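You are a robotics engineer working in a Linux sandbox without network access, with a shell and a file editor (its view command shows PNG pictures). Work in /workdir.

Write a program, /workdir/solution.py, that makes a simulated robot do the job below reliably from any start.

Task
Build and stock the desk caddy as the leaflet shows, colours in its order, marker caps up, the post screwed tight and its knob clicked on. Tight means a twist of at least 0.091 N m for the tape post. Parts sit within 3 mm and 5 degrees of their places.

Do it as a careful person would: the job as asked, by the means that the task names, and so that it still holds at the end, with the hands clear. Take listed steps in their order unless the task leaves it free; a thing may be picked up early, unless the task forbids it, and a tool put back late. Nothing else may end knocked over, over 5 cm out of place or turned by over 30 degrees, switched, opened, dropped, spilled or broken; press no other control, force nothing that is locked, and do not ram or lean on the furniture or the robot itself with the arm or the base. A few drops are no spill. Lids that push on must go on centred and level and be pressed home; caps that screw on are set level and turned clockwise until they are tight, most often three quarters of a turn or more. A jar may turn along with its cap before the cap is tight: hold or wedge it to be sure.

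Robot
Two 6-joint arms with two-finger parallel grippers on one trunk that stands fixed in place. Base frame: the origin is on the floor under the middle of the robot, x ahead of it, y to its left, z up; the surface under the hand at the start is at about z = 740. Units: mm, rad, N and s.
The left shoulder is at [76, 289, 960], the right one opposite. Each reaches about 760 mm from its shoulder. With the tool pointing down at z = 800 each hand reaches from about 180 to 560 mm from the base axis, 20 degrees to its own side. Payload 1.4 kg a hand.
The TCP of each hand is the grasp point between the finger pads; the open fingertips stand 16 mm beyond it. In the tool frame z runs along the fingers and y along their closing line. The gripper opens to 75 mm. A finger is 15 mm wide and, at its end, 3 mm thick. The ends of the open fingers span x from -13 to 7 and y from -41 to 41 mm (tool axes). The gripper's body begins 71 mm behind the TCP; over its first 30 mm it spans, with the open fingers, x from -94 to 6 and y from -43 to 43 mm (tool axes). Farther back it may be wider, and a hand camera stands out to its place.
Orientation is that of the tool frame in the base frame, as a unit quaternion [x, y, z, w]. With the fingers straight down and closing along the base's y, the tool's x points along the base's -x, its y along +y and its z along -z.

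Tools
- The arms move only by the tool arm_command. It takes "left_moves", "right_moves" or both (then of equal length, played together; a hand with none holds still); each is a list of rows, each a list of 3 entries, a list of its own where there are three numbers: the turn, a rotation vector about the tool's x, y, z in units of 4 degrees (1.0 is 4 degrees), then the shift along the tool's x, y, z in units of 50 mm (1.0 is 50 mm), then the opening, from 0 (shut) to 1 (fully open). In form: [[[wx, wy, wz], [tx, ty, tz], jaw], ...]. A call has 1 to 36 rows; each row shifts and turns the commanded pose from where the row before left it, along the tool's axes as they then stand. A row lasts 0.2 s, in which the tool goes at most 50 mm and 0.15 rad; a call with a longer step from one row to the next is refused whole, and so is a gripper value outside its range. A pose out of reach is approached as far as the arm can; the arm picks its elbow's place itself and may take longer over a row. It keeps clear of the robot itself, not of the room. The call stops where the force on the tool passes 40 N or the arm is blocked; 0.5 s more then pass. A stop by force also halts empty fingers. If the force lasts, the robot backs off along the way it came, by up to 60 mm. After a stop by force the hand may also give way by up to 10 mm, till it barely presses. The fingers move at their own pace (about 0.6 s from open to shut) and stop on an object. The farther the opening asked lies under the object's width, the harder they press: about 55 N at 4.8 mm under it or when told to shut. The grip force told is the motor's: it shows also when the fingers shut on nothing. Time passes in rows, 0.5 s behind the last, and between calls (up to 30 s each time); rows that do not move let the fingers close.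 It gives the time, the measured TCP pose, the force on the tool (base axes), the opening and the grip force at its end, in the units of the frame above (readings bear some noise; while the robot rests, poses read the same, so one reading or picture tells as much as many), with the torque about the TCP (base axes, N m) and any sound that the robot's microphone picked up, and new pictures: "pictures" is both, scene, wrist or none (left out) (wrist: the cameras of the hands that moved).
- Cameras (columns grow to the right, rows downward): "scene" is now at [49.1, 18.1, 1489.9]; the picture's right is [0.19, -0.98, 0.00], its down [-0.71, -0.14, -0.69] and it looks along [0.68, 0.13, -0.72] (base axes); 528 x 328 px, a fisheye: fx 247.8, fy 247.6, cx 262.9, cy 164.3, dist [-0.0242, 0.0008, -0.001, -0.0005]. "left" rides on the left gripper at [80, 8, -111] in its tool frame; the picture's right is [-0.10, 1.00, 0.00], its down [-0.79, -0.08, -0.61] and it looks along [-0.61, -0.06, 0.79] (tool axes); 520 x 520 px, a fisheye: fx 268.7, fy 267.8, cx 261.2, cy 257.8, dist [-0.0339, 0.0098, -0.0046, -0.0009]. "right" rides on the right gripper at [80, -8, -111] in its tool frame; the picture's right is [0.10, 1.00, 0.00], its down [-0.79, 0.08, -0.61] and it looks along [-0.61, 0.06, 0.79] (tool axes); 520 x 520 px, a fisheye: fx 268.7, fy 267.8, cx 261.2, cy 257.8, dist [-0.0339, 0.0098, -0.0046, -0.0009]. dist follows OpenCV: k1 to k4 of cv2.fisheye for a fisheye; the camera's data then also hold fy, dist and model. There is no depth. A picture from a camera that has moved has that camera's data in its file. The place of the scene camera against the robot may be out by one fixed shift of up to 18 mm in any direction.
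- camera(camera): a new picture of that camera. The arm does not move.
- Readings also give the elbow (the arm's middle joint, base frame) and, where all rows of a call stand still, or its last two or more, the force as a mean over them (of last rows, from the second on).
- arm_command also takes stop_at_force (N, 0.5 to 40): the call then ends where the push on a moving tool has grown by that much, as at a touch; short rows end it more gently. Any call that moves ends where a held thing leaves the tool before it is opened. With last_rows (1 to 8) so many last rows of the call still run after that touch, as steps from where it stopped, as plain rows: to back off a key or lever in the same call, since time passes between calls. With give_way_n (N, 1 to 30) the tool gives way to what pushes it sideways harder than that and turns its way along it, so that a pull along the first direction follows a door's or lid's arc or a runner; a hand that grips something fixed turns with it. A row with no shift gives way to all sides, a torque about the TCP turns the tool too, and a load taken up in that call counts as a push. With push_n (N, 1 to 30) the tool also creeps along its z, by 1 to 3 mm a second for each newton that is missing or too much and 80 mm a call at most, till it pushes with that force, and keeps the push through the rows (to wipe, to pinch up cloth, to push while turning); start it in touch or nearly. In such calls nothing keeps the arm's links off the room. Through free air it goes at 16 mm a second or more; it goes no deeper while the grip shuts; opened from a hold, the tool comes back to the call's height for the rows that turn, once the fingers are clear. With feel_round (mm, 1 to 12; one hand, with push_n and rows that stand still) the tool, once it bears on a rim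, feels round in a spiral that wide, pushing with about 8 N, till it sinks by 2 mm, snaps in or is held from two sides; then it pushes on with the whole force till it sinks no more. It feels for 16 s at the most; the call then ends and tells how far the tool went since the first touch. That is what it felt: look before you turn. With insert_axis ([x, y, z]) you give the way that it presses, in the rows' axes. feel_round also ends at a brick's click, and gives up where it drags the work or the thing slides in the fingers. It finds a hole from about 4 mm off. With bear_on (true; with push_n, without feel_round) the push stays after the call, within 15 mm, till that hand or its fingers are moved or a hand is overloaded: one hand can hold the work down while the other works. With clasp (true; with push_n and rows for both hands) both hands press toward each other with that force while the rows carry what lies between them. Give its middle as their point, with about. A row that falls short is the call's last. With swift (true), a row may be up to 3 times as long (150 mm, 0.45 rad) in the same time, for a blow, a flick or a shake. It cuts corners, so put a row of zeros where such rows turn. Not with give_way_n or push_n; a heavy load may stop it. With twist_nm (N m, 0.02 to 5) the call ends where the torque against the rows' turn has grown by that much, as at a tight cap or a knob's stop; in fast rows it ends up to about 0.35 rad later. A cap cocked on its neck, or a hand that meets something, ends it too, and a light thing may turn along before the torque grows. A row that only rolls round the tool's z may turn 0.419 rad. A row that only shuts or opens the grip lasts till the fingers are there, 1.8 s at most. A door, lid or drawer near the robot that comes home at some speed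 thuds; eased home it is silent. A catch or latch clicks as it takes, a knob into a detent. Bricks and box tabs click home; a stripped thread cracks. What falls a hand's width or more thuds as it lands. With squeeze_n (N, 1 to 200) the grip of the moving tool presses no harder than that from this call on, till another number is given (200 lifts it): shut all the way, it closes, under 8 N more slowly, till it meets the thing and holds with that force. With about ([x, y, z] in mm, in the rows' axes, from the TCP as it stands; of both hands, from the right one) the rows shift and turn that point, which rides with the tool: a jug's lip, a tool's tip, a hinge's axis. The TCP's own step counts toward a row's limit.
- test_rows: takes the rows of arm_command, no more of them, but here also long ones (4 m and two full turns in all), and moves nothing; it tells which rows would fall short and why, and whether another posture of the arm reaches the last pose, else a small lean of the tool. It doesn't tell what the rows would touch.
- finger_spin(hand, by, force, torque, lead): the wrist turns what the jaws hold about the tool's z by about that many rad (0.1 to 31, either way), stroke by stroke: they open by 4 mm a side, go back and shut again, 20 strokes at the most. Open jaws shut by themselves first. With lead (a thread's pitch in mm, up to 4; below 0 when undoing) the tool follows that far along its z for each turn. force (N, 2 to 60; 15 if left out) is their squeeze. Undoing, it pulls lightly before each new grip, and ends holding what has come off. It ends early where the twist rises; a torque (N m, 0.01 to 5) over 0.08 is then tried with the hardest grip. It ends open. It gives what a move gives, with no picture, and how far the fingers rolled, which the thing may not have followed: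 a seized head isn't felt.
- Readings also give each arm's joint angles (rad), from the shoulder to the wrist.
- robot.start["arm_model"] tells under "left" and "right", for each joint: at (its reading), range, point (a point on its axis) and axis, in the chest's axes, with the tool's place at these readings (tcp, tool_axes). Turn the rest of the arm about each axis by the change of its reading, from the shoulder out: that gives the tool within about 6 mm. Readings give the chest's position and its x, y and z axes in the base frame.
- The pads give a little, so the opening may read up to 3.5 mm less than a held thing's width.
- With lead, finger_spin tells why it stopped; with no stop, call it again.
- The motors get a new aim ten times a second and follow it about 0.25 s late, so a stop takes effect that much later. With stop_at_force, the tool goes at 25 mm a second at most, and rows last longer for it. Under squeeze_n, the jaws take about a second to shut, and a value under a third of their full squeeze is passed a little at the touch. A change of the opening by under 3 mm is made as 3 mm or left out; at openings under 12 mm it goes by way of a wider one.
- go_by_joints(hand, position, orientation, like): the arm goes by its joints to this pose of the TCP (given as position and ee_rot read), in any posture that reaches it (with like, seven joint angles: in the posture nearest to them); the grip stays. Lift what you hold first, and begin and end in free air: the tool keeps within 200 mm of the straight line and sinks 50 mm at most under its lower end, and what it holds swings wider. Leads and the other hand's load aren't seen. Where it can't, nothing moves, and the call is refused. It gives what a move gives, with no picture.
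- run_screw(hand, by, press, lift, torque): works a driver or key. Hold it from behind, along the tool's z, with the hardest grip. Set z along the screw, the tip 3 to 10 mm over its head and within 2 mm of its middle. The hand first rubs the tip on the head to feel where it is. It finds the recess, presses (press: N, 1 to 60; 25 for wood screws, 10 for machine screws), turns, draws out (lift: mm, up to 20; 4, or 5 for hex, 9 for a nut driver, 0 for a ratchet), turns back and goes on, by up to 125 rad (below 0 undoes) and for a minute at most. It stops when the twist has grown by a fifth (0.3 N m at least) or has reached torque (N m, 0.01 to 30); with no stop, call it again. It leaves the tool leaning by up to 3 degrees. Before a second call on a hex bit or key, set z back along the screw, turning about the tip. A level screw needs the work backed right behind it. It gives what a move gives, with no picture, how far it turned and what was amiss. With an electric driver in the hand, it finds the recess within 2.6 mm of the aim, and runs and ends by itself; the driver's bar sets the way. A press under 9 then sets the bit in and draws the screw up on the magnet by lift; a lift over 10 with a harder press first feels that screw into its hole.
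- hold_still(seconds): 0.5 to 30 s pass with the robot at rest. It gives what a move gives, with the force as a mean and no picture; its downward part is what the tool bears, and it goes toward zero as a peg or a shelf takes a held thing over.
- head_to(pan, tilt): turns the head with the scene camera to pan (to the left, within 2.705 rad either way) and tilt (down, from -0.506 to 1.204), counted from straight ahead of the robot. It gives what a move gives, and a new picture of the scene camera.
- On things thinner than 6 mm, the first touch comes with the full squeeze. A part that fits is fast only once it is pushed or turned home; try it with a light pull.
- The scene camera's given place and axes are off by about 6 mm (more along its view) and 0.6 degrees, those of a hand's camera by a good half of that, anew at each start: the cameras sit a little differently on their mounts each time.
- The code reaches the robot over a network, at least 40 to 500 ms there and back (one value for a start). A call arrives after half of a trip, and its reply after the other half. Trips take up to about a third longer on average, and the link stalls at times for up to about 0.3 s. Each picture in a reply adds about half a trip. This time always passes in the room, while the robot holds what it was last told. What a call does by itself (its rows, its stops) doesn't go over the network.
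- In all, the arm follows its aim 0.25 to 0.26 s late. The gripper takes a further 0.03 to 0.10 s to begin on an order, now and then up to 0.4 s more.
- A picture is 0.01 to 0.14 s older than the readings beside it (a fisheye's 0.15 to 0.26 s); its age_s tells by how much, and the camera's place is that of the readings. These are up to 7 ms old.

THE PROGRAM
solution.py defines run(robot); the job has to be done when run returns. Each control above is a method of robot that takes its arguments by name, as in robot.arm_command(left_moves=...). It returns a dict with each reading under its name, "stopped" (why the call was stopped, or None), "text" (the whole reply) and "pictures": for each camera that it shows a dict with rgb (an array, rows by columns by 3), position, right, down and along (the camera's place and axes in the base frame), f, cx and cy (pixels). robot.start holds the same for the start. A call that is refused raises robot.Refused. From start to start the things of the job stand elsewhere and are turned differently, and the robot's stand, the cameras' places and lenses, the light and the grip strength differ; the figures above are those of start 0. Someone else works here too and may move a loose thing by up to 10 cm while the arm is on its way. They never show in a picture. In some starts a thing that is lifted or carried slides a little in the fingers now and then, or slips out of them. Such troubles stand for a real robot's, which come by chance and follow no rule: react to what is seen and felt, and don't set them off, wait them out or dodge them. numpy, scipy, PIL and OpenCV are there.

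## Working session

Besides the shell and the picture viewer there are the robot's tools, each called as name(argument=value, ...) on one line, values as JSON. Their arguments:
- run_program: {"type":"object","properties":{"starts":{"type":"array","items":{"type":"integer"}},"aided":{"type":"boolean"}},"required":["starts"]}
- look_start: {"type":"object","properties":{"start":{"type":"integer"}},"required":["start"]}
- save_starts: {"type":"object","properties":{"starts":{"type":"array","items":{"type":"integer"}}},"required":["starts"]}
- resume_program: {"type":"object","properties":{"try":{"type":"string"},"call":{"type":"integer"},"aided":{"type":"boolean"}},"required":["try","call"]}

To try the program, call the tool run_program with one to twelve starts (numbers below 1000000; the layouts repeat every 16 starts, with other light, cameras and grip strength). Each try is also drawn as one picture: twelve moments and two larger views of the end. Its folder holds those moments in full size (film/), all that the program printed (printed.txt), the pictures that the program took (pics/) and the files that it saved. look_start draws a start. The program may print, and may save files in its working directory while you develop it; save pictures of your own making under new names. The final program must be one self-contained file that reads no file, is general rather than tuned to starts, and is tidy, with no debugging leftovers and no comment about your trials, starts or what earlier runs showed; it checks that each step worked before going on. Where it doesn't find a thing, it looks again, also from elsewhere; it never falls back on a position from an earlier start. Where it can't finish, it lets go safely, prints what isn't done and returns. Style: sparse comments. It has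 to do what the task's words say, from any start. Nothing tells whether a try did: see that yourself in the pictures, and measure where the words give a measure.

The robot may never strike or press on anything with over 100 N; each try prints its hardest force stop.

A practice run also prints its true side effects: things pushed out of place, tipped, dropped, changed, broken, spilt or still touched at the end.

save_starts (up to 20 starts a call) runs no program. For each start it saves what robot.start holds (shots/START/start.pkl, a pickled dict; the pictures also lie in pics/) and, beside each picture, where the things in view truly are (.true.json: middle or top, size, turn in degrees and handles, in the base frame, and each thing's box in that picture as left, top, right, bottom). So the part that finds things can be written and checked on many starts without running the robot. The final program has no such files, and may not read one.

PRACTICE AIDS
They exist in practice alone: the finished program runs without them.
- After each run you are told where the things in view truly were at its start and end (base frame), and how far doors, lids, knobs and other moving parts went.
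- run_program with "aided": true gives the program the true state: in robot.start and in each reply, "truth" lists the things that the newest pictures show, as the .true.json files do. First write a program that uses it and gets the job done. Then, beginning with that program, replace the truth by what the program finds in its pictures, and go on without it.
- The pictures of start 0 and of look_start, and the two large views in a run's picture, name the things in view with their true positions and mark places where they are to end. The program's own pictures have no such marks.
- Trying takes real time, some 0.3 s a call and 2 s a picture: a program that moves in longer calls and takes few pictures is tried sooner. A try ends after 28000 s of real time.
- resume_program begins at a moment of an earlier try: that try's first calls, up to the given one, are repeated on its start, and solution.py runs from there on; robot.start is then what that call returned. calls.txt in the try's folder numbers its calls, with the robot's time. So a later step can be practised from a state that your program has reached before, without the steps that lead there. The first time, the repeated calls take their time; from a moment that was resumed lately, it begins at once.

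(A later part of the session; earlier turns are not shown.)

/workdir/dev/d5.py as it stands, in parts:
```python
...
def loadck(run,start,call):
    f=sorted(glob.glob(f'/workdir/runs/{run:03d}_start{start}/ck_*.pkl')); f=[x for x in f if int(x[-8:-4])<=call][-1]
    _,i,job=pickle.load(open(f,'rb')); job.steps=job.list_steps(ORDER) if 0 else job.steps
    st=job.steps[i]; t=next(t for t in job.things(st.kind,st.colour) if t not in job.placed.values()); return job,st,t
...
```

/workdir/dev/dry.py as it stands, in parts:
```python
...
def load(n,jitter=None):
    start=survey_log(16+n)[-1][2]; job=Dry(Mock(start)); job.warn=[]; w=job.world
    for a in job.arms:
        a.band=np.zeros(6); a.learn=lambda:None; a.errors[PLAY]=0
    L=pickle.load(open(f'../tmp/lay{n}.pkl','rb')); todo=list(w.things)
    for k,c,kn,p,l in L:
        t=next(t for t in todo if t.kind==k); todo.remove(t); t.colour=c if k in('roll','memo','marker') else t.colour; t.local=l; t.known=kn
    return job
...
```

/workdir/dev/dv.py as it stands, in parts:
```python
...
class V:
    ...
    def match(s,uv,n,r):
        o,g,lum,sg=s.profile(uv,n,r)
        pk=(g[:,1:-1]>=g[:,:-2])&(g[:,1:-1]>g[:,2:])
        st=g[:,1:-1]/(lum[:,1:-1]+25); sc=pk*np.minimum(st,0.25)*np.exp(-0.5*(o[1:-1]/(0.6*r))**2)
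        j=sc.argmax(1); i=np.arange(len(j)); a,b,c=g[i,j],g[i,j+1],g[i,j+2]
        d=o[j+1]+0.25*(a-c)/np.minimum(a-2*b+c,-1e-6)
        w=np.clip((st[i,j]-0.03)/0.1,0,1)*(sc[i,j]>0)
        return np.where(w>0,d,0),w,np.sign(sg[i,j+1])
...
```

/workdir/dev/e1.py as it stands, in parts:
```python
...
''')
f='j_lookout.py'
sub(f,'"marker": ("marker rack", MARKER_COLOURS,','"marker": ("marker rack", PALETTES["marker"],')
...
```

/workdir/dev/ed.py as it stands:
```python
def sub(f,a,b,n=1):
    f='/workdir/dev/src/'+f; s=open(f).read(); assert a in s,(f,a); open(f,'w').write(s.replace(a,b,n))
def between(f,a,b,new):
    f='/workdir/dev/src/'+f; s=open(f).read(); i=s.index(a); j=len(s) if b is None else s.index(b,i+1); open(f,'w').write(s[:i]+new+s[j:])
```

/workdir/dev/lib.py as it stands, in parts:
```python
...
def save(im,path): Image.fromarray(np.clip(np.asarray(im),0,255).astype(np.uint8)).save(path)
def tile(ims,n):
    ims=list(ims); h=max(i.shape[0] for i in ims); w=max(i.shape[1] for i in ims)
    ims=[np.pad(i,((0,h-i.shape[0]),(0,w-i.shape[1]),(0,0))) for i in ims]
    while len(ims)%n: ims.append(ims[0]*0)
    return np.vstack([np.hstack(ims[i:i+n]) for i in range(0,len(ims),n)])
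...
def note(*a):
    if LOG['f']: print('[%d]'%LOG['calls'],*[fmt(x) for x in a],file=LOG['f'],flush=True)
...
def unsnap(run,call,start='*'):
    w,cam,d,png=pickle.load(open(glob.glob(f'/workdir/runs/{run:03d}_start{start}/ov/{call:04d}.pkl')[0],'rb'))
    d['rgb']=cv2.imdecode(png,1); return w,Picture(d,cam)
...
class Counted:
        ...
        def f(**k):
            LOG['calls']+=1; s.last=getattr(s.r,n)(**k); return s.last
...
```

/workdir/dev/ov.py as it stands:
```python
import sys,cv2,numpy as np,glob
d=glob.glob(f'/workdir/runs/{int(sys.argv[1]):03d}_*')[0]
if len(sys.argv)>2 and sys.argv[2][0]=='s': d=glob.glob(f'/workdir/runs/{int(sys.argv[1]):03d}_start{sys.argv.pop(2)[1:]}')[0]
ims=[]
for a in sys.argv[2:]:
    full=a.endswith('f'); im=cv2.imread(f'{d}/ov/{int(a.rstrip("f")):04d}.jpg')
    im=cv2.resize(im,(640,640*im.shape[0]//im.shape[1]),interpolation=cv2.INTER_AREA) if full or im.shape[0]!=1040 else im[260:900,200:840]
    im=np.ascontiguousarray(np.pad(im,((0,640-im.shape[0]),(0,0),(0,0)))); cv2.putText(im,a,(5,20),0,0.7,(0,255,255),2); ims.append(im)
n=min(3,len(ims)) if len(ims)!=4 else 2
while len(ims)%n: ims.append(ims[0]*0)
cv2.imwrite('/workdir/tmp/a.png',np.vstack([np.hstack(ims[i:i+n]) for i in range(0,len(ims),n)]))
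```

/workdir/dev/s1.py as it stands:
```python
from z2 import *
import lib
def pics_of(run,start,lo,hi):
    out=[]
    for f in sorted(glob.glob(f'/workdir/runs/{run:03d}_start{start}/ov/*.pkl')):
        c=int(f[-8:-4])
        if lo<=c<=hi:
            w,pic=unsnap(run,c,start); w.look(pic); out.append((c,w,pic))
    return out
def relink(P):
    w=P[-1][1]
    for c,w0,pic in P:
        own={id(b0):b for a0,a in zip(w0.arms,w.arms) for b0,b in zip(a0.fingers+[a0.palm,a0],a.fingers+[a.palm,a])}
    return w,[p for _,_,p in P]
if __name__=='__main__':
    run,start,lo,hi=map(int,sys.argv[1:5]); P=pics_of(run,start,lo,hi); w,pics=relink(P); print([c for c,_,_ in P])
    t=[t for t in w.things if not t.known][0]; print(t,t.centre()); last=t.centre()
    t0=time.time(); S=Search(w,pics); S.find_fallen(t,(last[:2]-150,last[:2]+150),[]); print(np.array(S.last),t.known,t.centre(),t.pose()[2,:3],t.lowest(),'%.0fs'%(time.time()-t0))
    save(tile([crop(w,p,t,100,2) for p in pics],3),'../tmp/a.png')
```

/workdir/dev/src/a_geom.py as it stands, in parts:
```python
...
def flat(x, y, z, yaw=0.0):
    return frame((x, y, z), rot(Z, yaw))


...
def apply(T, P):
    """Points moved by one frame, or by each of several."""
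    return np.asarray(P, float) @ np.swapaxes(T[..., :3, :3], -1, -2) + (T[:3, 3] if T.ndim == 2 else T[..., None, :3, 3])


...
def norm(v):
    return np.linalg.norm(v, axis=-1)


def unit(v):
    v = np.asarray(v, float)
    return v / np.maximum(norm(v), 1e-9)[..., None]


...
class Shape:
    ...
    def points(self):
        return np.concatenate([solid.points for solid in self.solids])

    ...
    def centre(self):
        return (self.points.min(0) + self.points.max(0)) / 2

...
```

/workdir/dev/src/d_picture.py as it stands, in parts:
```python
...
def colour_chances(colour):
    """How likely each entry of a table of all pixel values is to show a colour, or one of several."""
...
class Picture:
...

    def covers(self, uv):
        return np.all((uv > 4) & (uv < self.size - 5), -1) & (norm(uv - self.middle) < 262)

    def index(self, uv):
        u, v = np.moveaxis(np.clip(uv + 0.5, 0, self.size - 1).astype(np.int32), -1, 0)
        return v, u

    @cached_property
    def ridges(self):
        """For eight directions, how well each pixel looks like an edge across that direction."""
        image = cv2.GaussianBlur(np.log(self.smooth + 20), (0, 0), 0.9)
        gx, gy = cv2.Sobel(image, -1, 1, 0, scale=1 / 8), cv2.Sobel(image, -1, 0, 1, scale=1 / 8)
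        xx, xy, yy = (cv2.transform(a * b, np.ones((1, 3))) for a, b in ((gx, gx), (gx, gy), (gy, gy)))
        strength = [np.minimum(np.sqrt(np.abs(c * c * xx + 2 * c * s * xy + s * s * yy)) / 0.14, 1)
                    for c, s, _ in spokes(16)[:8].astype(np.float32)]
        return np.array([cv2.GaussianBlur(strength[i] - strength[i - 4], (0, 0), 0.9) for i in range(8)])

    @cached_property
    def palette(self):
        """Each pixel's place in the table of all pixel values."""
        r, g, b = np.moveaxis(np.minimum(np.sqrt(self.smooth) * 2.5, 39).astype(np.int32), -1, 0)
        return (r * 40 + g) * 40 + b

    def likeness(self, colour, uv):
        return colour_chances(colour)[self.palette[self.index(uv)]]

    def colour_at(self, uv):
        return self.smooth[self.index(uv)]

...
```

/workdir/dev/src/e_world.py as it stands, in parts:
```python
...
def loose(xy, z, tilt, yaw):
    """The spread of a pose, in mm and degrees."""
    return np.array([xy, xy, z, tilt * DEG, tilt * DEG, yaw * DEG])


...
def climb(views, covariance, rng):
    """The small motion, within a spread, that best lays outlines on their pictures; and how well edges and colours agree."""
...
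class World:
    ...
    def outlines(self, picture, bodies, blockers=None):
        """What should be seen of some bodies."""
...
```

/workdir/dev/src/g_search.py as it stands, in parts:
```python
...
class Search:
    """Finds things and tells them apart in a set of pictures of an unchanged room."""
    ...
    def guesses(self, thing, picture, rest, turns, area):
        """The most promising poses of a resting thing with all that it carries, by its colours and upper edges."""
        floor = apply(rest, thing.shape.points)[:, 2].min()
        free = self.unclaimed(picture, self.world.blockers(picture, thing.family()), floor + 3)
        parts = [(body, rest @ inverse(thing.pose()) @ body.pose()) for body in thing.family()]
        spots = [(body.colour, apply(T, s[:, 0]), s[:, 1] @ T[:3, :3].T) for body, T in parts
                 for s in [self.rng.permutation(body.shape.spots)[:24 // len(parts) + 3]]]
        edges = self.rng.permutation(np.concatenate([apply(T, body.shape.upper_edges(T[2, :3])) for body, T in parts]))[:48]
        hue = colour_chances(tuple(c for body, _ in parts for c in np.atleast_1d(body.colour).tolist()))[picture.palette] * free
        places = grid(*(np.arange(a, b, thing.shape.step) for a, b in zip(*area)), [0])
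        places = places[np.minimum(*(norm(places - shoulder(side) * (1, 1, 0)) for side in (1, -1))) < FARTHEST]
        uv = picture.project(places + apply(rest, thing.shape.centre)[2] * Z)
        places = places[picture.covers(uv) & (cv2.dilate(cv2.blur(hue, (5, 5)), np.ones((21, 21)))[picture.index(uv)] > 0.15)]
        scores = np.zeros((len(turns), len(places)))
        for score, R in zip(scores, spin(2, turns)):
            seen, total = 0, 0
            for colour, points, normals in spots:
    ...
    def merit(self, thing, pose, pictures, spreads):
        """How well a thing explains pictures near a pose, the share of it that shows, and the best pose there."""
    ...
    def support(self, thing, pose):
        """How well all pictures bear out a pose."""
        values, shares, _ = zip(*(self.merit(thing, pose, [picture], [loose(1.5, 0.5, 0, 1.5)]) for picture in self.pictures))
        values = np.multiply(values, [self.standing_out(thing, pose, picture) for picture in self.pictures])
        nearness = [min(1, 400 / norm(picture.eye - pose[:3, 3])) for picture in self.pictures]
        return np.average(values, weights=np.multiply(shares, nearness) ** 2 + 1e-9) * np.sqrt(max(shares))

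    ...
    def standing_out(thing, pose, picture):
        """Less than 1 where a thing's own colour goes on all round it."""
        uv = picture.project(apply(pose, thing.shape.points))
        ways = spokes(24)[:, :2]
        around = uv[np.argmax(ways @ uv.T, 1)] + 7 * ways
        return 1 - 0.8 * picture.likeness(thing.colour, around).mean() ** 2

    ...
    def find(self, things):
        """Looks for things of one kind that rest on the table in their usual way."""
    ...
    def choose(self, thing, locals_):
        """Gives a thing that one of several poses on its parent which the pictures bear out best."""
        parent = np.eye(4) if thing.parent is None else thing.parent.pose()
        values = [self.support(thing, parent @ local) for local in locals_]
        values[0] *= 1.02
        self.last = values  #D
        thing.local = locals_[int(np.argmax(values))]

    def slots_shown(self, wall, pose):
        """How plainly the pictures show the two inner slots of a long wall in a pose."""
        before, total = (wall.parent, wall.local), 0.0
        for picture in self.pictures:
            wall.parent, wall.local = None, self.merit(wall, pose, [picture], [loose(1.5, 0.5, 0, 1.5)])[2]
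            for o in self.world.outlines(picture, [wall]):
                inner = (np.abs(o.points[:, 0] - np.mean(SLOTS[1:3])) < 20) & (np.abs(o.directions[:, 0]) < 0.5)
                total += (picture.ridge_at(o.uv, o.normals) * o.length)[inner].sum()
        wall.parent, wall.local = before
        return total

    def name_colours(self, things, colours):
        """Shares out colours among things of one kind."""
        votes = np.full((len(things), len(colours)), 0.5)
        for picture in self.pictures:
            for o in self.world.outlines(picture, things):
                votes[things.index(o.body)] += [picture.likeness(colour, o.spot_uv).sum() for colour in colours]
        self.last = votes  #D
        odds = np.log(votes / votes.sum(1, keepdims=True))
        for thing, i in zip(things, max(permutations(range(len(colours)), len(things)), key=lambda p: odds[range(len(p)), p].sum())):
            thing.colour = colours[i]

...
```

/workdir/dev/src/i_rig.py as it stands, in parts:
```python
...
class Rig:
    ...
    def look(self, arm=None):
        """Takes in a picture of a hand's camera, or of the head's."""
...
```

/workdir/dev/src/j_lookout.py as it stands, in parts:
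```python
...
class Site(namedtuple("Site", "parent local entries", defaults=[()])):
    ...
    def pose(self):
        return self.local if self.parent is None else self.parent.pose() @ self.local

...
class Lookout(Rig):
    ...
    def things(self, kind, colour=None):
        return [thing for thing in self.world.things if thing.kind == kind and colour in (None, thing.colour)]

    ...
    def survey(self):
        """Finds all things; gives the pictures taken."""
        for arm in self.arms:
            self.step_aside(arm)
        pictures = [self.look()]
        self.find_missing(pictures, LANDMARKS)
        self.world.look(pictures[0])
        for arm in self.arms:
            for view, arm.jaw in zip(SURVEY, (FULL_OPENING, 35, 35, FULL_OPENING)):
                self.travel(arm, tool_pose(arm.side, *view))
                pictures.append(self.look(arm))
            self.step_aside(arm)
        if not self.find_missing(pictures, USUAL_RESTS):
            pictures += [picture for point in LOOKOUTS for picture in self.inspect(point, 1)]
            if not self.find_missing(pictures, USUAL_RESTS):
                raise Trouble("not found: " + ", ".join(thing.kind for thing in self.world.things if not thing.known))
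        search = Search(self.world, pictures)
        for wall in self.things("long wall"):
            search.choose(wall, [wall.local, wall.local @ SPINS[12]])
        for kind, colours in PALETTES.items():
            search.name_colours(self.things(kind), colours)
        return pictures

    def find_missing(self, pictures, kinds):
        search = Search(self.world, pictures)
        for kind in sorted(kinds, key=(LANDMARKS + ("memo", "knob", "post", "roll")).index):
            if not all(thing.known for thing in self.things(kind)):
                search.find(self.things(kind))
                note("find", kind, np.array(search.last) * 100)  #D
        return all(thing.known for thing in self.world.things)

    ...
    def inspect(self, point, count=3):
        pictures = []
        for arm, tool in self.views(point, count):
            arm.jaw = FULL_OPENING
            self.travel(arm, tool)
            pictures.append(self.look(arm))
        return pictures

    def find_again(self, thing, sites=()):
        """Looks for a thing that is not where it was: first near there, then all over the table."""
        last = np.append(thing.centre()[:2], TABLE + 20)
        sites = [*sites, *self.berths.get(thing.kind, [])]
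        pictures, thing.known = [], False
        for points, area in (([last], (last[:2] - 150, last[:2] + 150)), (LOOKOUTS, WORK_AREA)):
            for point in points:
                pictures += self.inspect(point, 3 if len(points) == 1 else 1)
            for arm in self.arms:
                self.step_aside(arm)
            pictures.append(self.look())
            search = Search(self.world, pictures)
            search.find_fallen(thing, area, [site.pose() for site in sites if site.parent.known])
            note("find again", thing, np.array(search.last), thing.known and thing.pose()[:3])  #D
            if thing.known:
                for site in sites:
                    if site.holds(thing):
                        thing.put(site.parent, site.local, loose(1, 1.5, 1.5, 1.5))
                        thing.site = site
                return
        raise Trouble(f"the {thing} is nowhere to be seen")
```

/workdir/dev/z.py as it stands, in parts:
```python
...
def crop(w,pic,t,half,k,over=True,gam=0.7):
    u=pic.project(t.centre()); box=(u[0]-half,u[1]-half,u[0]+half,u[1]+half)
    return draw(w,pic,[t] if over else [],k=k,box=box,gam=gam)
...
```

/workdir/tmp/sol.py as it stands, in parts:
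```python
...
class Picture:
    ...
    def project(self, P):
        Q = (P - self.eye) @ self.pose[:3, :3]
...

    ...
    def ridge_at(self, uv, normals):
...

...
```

```bash
cd /workdir/dev; export OMP_NUM_THREADS=1; cat > _e.py <<'EOT'
from ed import *
sub('g_search.py','''                inner = (np.abs(o.points[:, 0] - np.mean(SLOTS[1:3])) < 20) & (np.abs(o.directions[:, 0]) < 0.5)
                total += (picture.ridge_at(o.uv, o.normals) * o.length)[inner].sum()
''','''                inner = (np.abs(o.points[:, 0] - np.mean(SLOTS[1:3])) < 20) & (np.abs(o.directions[:, 0]) < 0.5)
                on, before, behind = (picture.project(apply(wall.local, o.points + x * X)) for x in (0, -12, 12))
                ridges = picture.ridge_at(np.array([on, before, behind]), o.normals[None])
                across = (unit(behind - before) * o.normals).sum(1) ** 2
                total += (np.dot((1, -0.5, -0.5), ridges) * across * o.length)[inner].sum()
'''.replace('before','ahead'))
EOT
python _e.py; cat > s5.py <<'EOT'
from s1 import *
import re
for a in sys.argv[1:]:
    run,start=map(int,a.split(':')); out=[]
    w,pics=relink(pics_of(run,start,0,33)); S=Search(w,pics)
    for t in w.things:
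        if t.kind=='long wall':
            P=sorted([t.pose(),t.pose()@SPINS[12]],key=lambda T:T[1,0]); out.append('S%.0f/%.0f'%(*[S.slots_shown(t,T) for T in P],))
    for line in open(f'/workdir/runs/{run:03d}_start{start}/log.txt'):
        if 'checkpoint 2' in line or 'TROUBLE' in line: break
        m=re.match(r'\[(\d+)\]\s+(sight long wall|held|sight base)',line)
        if not m: continue
        w,pic=unsnap(run,int(m[1]),start); w.look(pic); S=Search(w,[pic])
        t=min([t for t in w.things if t.kind=='long wall'],key=lambda t:norm(t.centre()-apply(pic.camera.parent.pose(),0*Z)))
        P=sorted([t.pose(),t.pose()@SPINS[12]],key=lambda T:T[1,0]); out.append('%s%.0f/%.0f'%(m[2][-1] if m[2]=='held' else m[2][6],*[S.slots_shown(t,T) for T in P]))
    print(a,*out,flush=True)
EOT
(python s5.py 37:47 37:36 37:43 37:39 37:40 37:38 37:46 37:34 > ../tmp/o1 &  python s5.py 36:13 36:108 36:111 36:112 36:114 36:4 36:7 36:11 > ../tmp/o2; wait); cat ../tmp/o1 ../tmp/o2
```

```text
37:47 S26/1 S21/-0 l13/1 l12/0 d11/-0 b11/-0 b11/0 l13/1 l7/1 l7/-0 d-0/-0 b0/1 b1/0 l1/7
37:36 S21/-0 S18/1 l7/-1 l4/-1 d5/0 b4/0 b1/0 l3/1 l6/1 l-1/0 d0/-0 b0/-1 b1/-0 l0/4
37:43 S35/-0 S13/-0 l4/1 l0/-0 d0/0 b0/0 b-0/-0 l3/-1 l6/0 l13/-1 d12/-1 b0/15 b0/14 l1/18
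37:39 S36/-2 S22/-1 l-0/1 l0/0 d0/1 b0/0 b0/1 l-1/0 l4/-0 l3/0 d0/-0 b-1/-0 b-1/0
37:40 S17/0 S11/1 l4/-1 l5/-0 d-0/-1 b-0/-0 b-0/-0
37:38 S54/-0 S21/-0 l7/-0 l5/0 d5/-0 b2/0 b3/0 l2/-1 l12/2 l12/1 d12/-0 b9/0 b11/-0 l9/0
37:46 S17/-1 S24/-0 l13/2 l11/1 d12/-0 b12/0 b11/0 l13/-1 l14/1 l12/0 d12/1 b11/-0 b11/-0 l14/0
37:34 S18/-0 S12/-0
36:13 S8/1 S18/-0 l5/0 l5/-1 d0/-1 b0/1 b0/1 l5/1 l3/1 l5/2 d1/2 b0/3 b1/2
36:108 S50/2 S30/-0 l13/2 l11/-1 d12/-0 b11/0 b8/0 l13/-0 l14/0 l11/1 d11/-0 b10/-0 b12/0 l13/-0
36:111 S21/-1 S19/-0 l13/-0 l12/-2 d10/0 b12/0 b14/0 l13/1 l12/1 l12/-1 d11/0 b13/0 b12/0 l12/-0
36:112 S17/-0 S17/1 l10/0 l8/-1 d6/0 b4/0 b5/0 l9/-1 l13/1 l12/0 d11/0 b11/0 b11/0 l12/-1
36:114 S19/-2 S18/-0 l8/0 l3/-0 d0/-0 b0/-0 b-0/-1 l5/-1 l9/-0 l4/-1 d1/-1 b-0/-1 b-0/-1 l2/-1
36:4 S20/-0 S15/1 l7/-2 l6/-1 d4/2 b4/1 b4/0 l5/0 l6/-2 l5/2 d5/0 b5/-1 b4/1 l6/-1
36:7 S42/-0 S35/1 l1/0 l-0/0 d0/0 b0/1 b0/1 l-2/0 l4/-0 l5/-2 d0/1 b0/0 b1/1 l1/0
36:11 S29/0 S8/0 l-1/0 l0/0 d0/-0 b0/-0 b0/1 l2/0 l3/0 l1/-1 d0/2 b0/1 b0/3 l5/-0
```

```bash
cd /workdir/dev; export OMP_NUM_THREADS=1; cat > _e.py <<'EOT'
from ed import *
sub('g_search.py','''    def name_colours(self''','''    def face_right(self, wall):
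        """Turns a long wall end for end if its slots show there; False if the pictures leave doubt."""
        kept, other = (self.slots_shown(wall, wall.pose() @ turn) for turn in SPINS[[0, 12]])
        note("slots", kept, other)  #D
        if other > kept:
            wall.local = wall.local @ SPINS[12]
        return abs(other - kept) > 5

    def name_colours(self''')
sub('j_lookout.py','''        search = Search(self.world, pictures)
        for wall in self.things("long wall"):
            search.choose(wall, [wall.local, wall.local @ SPINS[12]])
        for kind, colours''','''        for wall in self.things("long wall"):
            self.read_slots(wall, pictures)
        search = Search(self.world, pictures)
        for kind, colours''')
sub('j_lookout.py','''    def find_missing(self''','''    def read_slots(self, wall, pictures):
        if not Search(self.world, pictures).face_right(wall):
            Search(self.world, pictures + self.inspect(wall.centre(), 4)).face_right(wall)

    def find_missing(self''')
sub('j_lookout.py','''            if thing.known:
                for site in sites:''','''            if thing.known:
                if thing.kind == "long wall":
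                    self.read_slots(thing, pictures)
                for site in sites:''')
EOT
python _e.py; grep -n "slots_shown" -A14 src/g_search.py | head -20; head -20 ../runs/037_start34/log.txt | cut -c1-160; python ov.py 37 s34 5f 21f 24f 27f 30f
```

```text
155:    def slots_shown(self, wall, pose):
156-        """How plainly the pictures show the two inner slots of a long wall in a pose."""
157-        before, total = (wall.parent, wall.local), 0.0
158-        for picture in self.pictures:
159-            wall.parent, wall.local = None, self.merit(wall, pose, [picture], [loose(1.5, 0.5, 0, 1.5)])[2]
160-            for o in self.world.outlines(picture, [wall]):
161-                inner = (np.abs(o.points[:, 0] - np.mean(SLOTS[1:3])) < 20) & (np.abs(o.directions[:, 0]) < 0.5)
162-                on, ahead, behind = (picture.project(apply(wall.local, o.points + x * X)) for x in (0, -12, 12))
163-                ridges = picture.ridge_at(np.array([on, ahead, behind]), o.normals[None])
164-                across = (unit(behind - ahead) * o.normals).sum(1) ** 2
165-                total += (np.dot((1, -0.5, -0.5), ridges) * across * o.length)[inner].sum()
166-        wall.parent, wall.local = before
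167-        return total
168-
169-    def face_right(self, wall):
--
171:        kept, other = (self.slots_shown(wall, wall.pose() @ turn) for turn in SPINS[[0, 12]])
172-        note("slots", kept, other)  #D
173-        if other > kept:
174-            wall.local = wall.local @ SPINS[12]
[5] find leaflet (72.9)
[5] find base (55.1)
[5] find long rack (25.0)
[5] find cross rack (26.8)
[5] find marker rack (25.4)
[5] find plate (52.1)
[33] find memo (54.6 44.8)
[33] find knob (58.8)
[33] find post (42.0)
[33] find roll (56.0 55.0 43.3 9.6 6.9 6.3 5.6 5.0 3.6 3.5 2.5 1.4 0.8)
[64] find roll (56.7 48.7 36.7 6.9 5.9 5.6 5.4 4.9 3.9 3.9 3.2 1.9 1.9 1.0 0.3 -0.1)
[64] TROUBLE not found: roll
[97] find roll (57.6 56.0 46.4 9.9 8.2 7.2 5.9 5.2 4.9 3.7 3.5 3.4 2.3 2.1 2.1 1.4)
[128] find roll (57.8 52.6 41.6 10.1 9.4 5.6 5.2 5.1 3.9 3.5 3.3 3.2 2.9 2.4 2.3 1.9)
[128] TROUBLE not found: roll
[161] find roll (57.1 56.7 44.5 7.5 6.3 5.5 4.0 3.4 3.4 3.1 2.6 1.6 1.2 1.0 0.7 0.5)
[192] find roll (54.9 50.5 39.8 7.7 7.0 7.0 6.1 5.8 4.8 3.3 3.3 2.7 2.5 0.4 -0.3)
[192] TROUBLE not found: roll
[225] find roll (57.3 54.5 45.6 10.5 7.7 6.4 6.2 5.1 4.5 3.2 3.1 2.9 2.3 2.3 1.6 1.3)
[256] find roll (54.9 50.6 40.9 7.5 7.0 6.5 5.4 5.3 5.0 3.1 3.0 2.9 2.7 1.7 1.5)[ WARN:0@0.018] global loadsave.cpp:275 findDecoder imread_('/workdir/runs/037_start34/ov/0021.jpg'): can't open/read file: check file path/integrity
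Traceback (most recent call last):
  File "/workdir/dev/ov.py", line 7, in <module>
    im=cv2.resize(im,(640,640*im.shape[0]//im.shape[1]),interpolation=cv2.INTER_AREA) if full or im.shape[0]!=1040 else im[260:900,200:840]
                              ^^^^^^^^
AttributeError: 'NoneType' object has no attribute 'shape'
```

```bash
ls /workdir/runs/037_start34/ov | grep jpg | head -20 | tr '\n' ' '
```

```text
0005.jpg 0008.jpg 0011.jpg 0014.jpg 0017.jpg 0022.jpg 0025.jpg 0028.jpg 0031.jpg 0036.jpg 0041.jpg 0044.jpg 0047.jpg 0052.jpg 0056.jpg 0061.jpg 0064.jpg 0069.jpg 0072.jpg 0075.jpg 
```

```bash
cd /workdir/dev; python ov.py 37 s34 5f 22f 25f 28f 31f 41f
```

```text
(no output)
```

View /workdir/tmp/a.png

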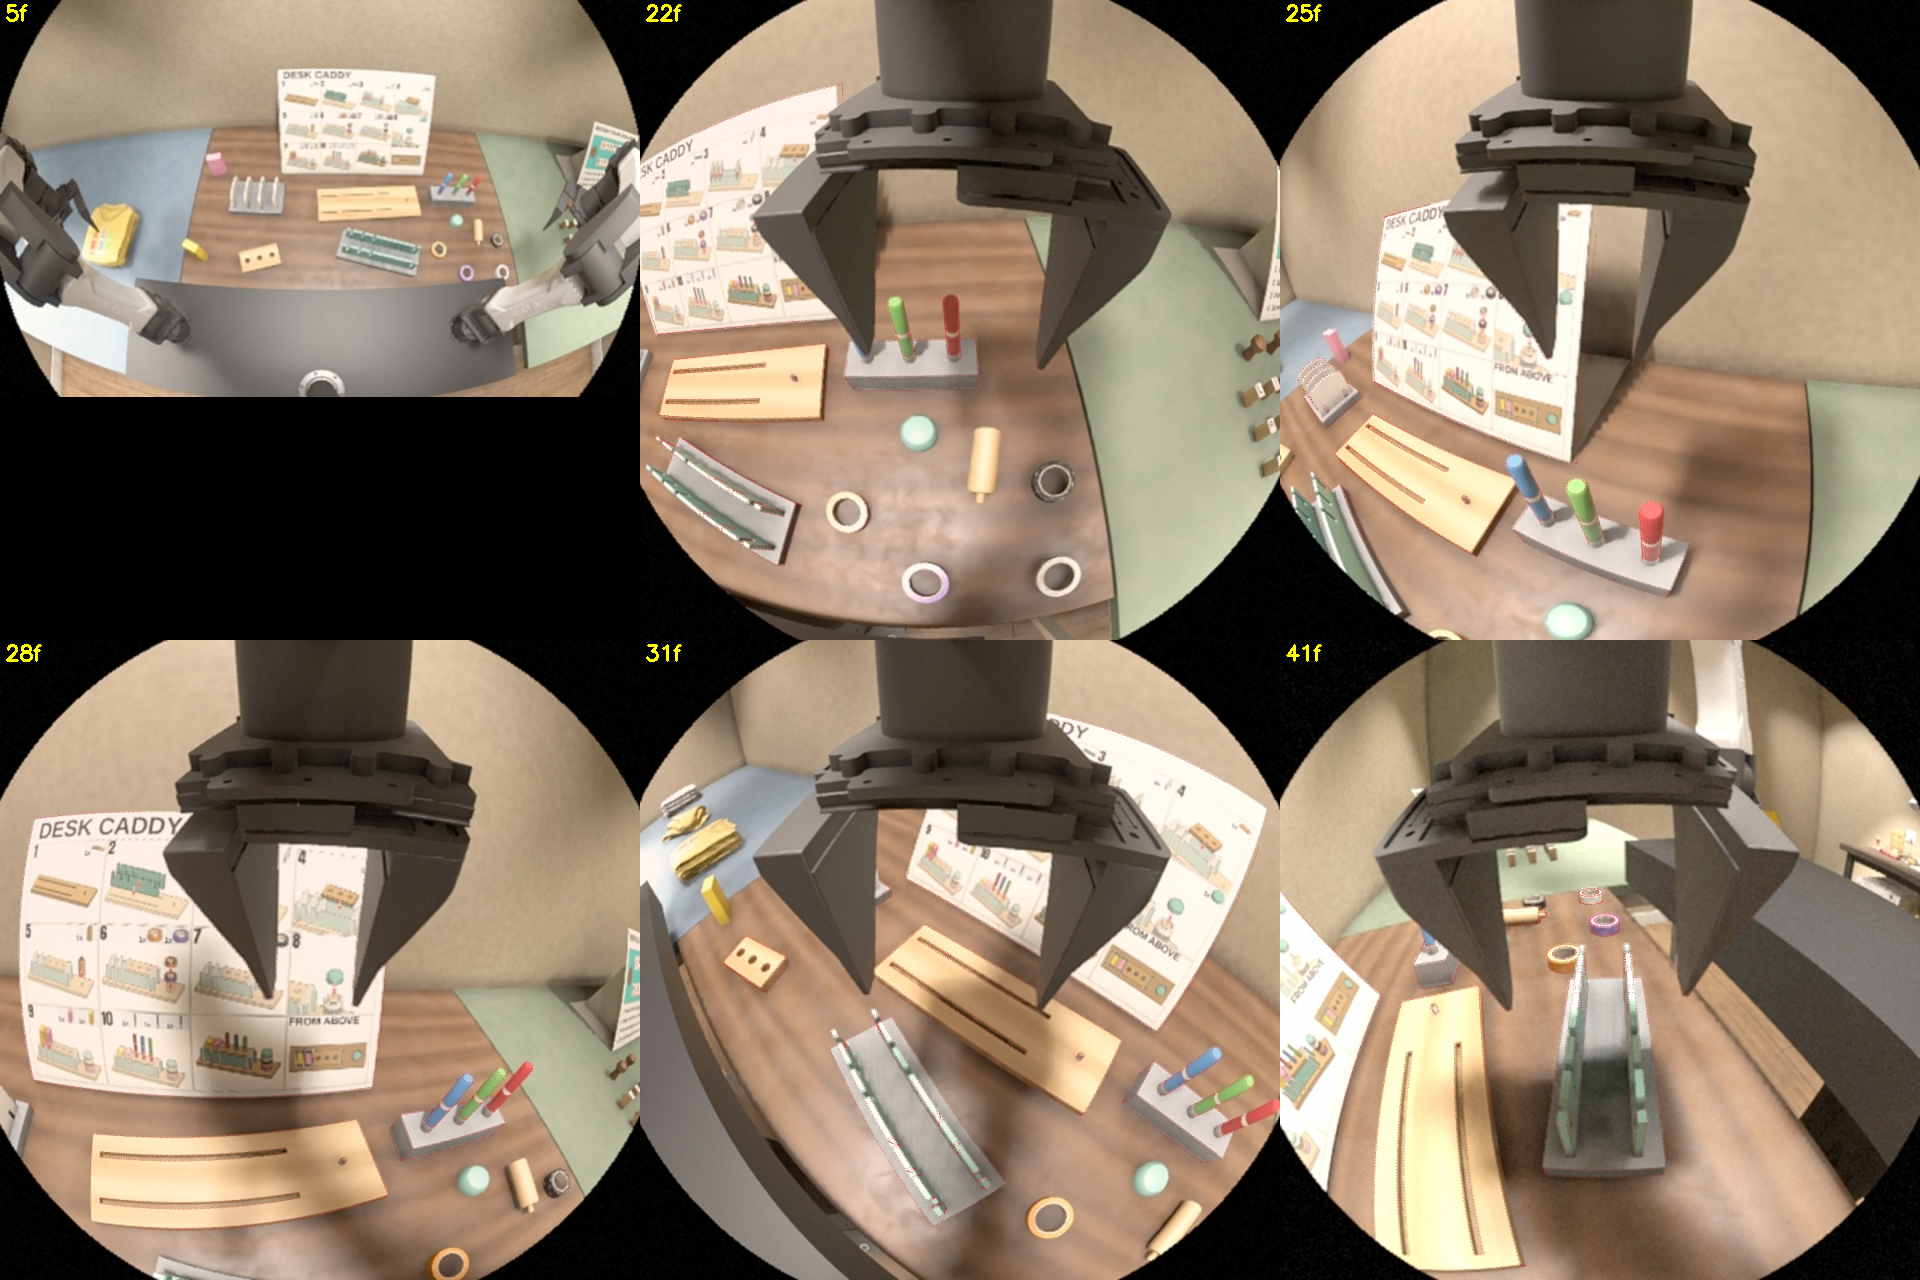

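```bash
cd /workdir/dev; export OMP_NUM_THREADS=1; sed -n '1,/^class Picture/p' src/d_picture.py; cat z.py | head -20; cat > s6.py <<'EOT'
from s1 import *
run,start,x,y=map(int,sys.argv[1:5]); w,pics=relink(pics_of(run,start,0,33))
for t in w.things:
    if t.kind=='roll': t.known=False
S=Search(w,pics); t=[t for t in w.things if t.kind=='roll'][0]; t.known=True; pose=flat(x,y,740,0); ims=[]
for p in pics:
    v,sh,T=S.merit(t,pose,[p],[loose(4,.5,0,1.5),loose(1.5,.5,0,1.5)])
    if sh>0:
        t.local=T; o=w.outlines(p,[t]); m,e,c=climb([(p,o)],np.eye(6)*1e-8,S.rng)
        print('v %.2f share %.2f edges %.2f colour %.2f stand %.2f far %.0f'%(v,sh,e,c,S.standing_out(t,T,p),norm(p.eye-T[:3,3])),T[:2,3],np.median(p.colour_at(o[0].spot_uv),0),[g[:2,3].round() for g in S.guesses(t,p,*USUAL_RESTS['roll'][0],WORK_AREA) if norm(g[:2,3]-(x,y))<25])
        ims.append(crop(w,p,t,30,5,False))
print(S.support(t,pose)); save(tile(ims,4),'../tmp/a.png')
EOT
python s6.py 37 34 300 -515
```

```text
# ---------------------------------------------------------------- pictures

# Each colour from its palest to its deepest tint, as log(red / green) and log(blue / green), and its log brightness.
COLOURS = {
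    "table": ((0.12, -0.10), (0.30, -0.32), (4.2, 5.1)), "wood": ((0.04, -0.22), (0.22, -0.44), (5.1, 5.6)),
    "grey": ((-0.05, 0.04), (0.02, -0.04), (4.4, 5.5)), "cream": ((0.0, 0.0), (0.06, -0.12), (4.5, 5.6)),
    "white": ((-0.03, 0.02), (0.04, -0.07), (5.15, 5.6)), "black": ((0.0, 0.0), (0.12, -0.12), (2.0, 4.2)),
    "teal": ((-0.16, -0.04), (-0.55, -0.12), (3.8, 5.6)), "blue": ((-0.18, 0.14), (-0.6, 0.5), (3.8, 5.5)),
    "green": ((-0.18, -0.38), (-0.45, -0.9), (3.8, 5.5)), "red": ((0.55, -0.1), (1.25, -0.1), (4.0, 5.5)),
    "purple": ((0.1, 0.14), (0.33, 0.5), (4.0, 5.6)), "orange": ((0.17, -0.38), (0.7, -1.15), (4.3, 5.6)),
    "yellow": ((0.02, -0.5), (0.25, -1.5), (4.2, 5.6)), "pink": ((0.2, 0.12), (0.6, 0.03), (4.3, 5.6)),
}


@cache
def colour_chances(colour):
    """How likely each entry of a table of all pixel values is to show a colour, or one of several."""
    if isinstance(colour, tuple):
        return np.max([colour_chances(c) for c in colour], 0)
    levels = np.log(((np.arange(40) + 0.5) / 2.5) ** 2 + 8)
    r, g, b = (a.ravel() for a in np.meshgrid(levels, levels, levels, indexing="ij"))
    tint, light = np.c_[r - g, b - g], np.max([r, g, b], 0)

    def chance(pale, deep, lights):
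        way = np.subtract(deep, pale)
        nearest = pale + np.clip((tint - pale) @ way / (way @ way), 0, 1)[:, None] * way
        off = norm(tint - nearest) / (0.04 + 0.07 * norm(nearest))
        return np.exp(-0.5 * (off ** 2 + ((light - np.clip(light, *lights)) / 0.16) ** 2))
    own = chance(*COLOURS[colour])
    return (own / (own + 0.05 + chance(*COLOURS["table"]))).astype(np.float32)


class Picture:
from lib import *
def crop(w,pic,t,half,k,over=True,gam=0.7):
    u=pic.project(t.centre()); box=(u[0]-half,u[1]-half,u[0]+half,u[1]+half)
    return draw(w,pic,[t] if over else [],k=k,box=box,gam=gam)
if __name__=='__main__':
    run,kind,half,k=int(sys.argv[1]),sys.argv[2],int(sys.argv[3]),int(sys.argv[4]); ims=[]
    for c in sys.argv[5:]:
        w,pic=unsnap(run,int(c)); w.look(pic)
        t=min([t for t in w.things if kind in str(t)],key=lambda t:norm(t.centre()-pic.eye)); print(c,t,fmt(t.match),t.centre())
        ims.append(crop(w,pic,t,half,k))
    save(tile(ims,min(4,len(ims))),'../tmp/a.png')
v 0.10 share 1.00 edges 0.23 colour 0.07 stand 0.97 far 930 [ 300.87 -515.99] [106.66  86.13  70.87] []
v 0.10 share 1.00 edges 0.20 colour 0.22 stand 0.94 far 808 [ 308.5  -521.71] [150.79 129.38 102.71] []
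v 0.22 share 1.00 edges 0.44 colour 0.19 stand 1.00 far 345 [ 306.1  -516.18] [80.26 68.37 58.1 ] []
v 0.21 share 0.55 edges 0.45 colour 0.14 stand 0.95 far 505 [ 308.77 -516.54] [95.76 68.4  56.14] []
0.18661039178933178
```

View /workdir/tmp/a.png

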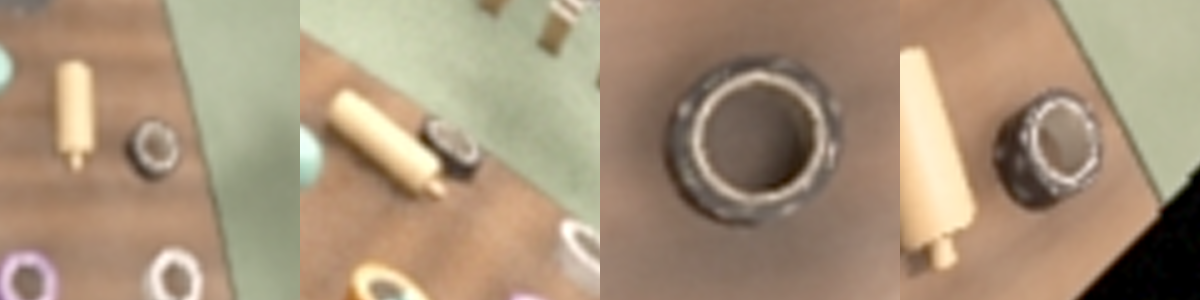

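```bash
cd /workdir/dev; export OMP_NUM_THREADS=1; grep -n "colour_chances\|\.palette" src/*.py | cut -c1-120; cat > _e.py <<'EOT'
from ed import *
sub('d_picture.py','''    def likeness(self, colour, uv):
        return colour_chances(colour)[self.palette[self.index(uv)]]
''','''    @cached_property
    def darkness(self):
        """How much darker each pixel is than its surroundings, from 0 to 1."""
        light = self.smooth.max(-1)
        return np.clip(np.log((cv2.medianBlur(light.astype(np.uint8), 51) + 8.0) / (light + 8)) / 0.4 - 0.35, 0, 0.75)

    def chances(self, colour, pixels=np.s_[:]):
        chances = colour_chances(colour)[self.palette[pixels]]
        return np.maximum(chances, self.darkness[pixels]) if "black" in colour else chances

    def likeness(self, colour, uv):
        return self.chances(colour, self.index(uv))
''')
sub('g_search.py','''colour_chances(tuple(c for body, _ in parts for c in np.atleast_1d(body.colour).tolist()))[picture.palette] * free''','''picture.chances(tuple(c for body, _ in parts for c in np.atleast_1d(body.colour).tolist())) * free''')
EOT
python _e.py; python s6.py 37 34 300 -515
cat > s2.py <<'EOT'
from s1 import *
def survey_case(run,start):
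    P=pics_of(run,start,0,33); w,pics=relink(P)
    for t in w.things:
        if t.kind in('memo','knob','post','roll'): t.known=False
    cks=sorted(glob.glob(f'/workdir/runs/{run:03d}_start{start}/ck_*')); fin=cks and pickle.load(open(cks[0],'rb'))[2].world
    S=Search(w,pics); out=[]
    for kind in('memo','knob','post','roll'):
        ts=[t for t in w.things if t.kind==kind]; n=len(ts); extra=w.add(kind,ts[0].colour); extra.known=False; S.find(ts+[extra]); w.things.remove(extra)
        out.append(kind+' '+' '.join('%d'%(100*v) for v in S.last[:n+1]))
        for t in ts:
            d=min(norm(t.centre()-f.centre()) for f in fin.things if f.kind==kind) if fin else 0
            if not t.known or d>12: out.append('!!%s'%(t.known and t.centre()))
    rolls=[t for t in w.things if t.kind=='roll']; S.name_colours(rolls,PALETTES['roll']); v=S.last/S.last.sum(1,keepdims=True)
    out.append(' '.join('%s%d'%(t.colour[0],100*v[i,PALETTES['roll'].index(t.colour)]) for i,t in enumerate(rolls)))
    print(run,start,' | '.join(out),flush=True)
for a in sys.argv[1:]: survey_case(*map(int,a.split(':')))
EOT
(timeout 550 python s2.py 37:34 37:47 37:36 37:43 37:39 37:40 37:38 37:46 35:5 35:9 > ../tmp/o1 2>&1 &  timeout 550 python s2.py 36:13 36:108 36:111 36:112 36:114 36:4 36:7 36:11 35:10 35:8 > ../tmp/o2 2>&1; wait); cat ../tmp/o1 ../tmp/o2
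```

```text
src/d_picture.py:16:def colour_chances(colour):
src/d_picture.py:19:        return np.max([colour_chances(c) for c in colour], 0)
src/d_picture.py:97:        return colour_chances(colour)[self.palette[self.index(uv)]]
src/g_search.py:36:        hue = colour_chances(tuple(c for body, _ in parts for c in np.atleast_1d(body.colour).tolist(
v 0.15 share 1.00 edges 0.22 colour 0.42 stand 0.98 far 928 [ 301.08 -513.04] [99.75 80.96 67.42] []
v 0.13 share 1.00 edges 0.18 colour 0.47 stand 0.92 far 796 [ 307.76 -508.4 ] [138.35 101.69  84.75] []
v 0.30 share 1.00 edges 0.43 colour 0.51 stand 1.00 far 344 [ 306.06 -516.79] [75.82 64.17 55.27] [array([ 308., -514.])]
v 0.34 share 0.54 edges 0.42 colour 0.68 stand 0.96 far 504 [ 307.86 -515.5 ] [92.02 68.4  59.59] []
0.23995062310428683
37 34 memo 53 44 20 | knob 58 10 | post 42 14 | roll 57 54 43 25 16 | o83 p71 w94 b76
37 47 memo 54 40 5 | knob 62 4 | post 37 6 | roll 59 55 49 30 10 | p79 o79 w88 b86
37 36 memo 49 46 | knob 65 7 | post 37 9 | roll 58 43 43 39 12 | o90 b47 w84 p85
37 43 memo 55 41 17 | knob 53 5 | post 40 10 | roll 58 57 49 36 10 | o92 p87 w81 b62
37 39 memo 48 48 6 | knob 56 8 | post 38 | roll 60 51 50 36 10 | p78 o87 w78 b71
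37 40 memo 46 42 8 | knob 59 11 | post 35 13 | roll 63 59 44 38 14 | o72 p81 w92 b54
37 38 memo 53 49 21 | knob 63 1 | post 37 15 | roll 56 55 47 24 13 | o81 p83 w84 b78
37 46 memo 53 45 12 | knob 63 28 | post 44 8 | roll 61 58 52 36 9 | p88 o93 w93 b48
35 5 memo 52 39 9 | knob 59 10 | post 41 | roll 60 60 54 36 15 | w93 p88 o95 b57
35 9 memo 51 39 12 | knob 59 6 | post 35 7 | roll 61 58 53 35 11 | p67 o93 w89 b64
36 13 memo 59 43 13 | knob 64 10 | post 36 8 | roll 59 54 51 35 16 | p85 o91 w83 b65
36 108 memo 53 39 23 | knob 62 11 | post 38 7 | roll 61 57 54 38 11 | p93 w82 o87 b81
36 111 memo 51 36 14 | knob 63 27 | post 38 5 | roll 49 44 40 38 15 | w89 o62 p70 b73
36 112 memo 54 37 17 | knob 59 12 | post 36 9 | roll 61 56 39 33 18 | p84 o91 b63 w82
36 114 memo 56 48 14 | knob 64 9 | post 42 14 | roll 57 55 46 28 12 | !![ 295.19 -515.96  747.5 ] | p82 o83 w93 b69
36 4 memo 49 40 12 | knob 64 9 | post 39 9 | roll 56 43 42 38 11 | o92 b53 w89 p83
36 7 memo 53 49 13 | knob 58 8 | post 31 7 | roll 60 54 49 34 9 | p82 o91 w78 b64
36 11 memo 53 41 23 | knob 58 9 | post 41 10 | roll 60 58 54 34 12 | p90 o89 w83 b61
35 10 memo 49 35 9 | knob 57 12 | post 40 12 | roll 60 56 53 28 17 | p89 o86 w78 b63
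35 8 memo 47 47 11 | knob 58 11 | post 36 7 | roll 58 57 39 36 13 | o75 p87 w91 b80
```

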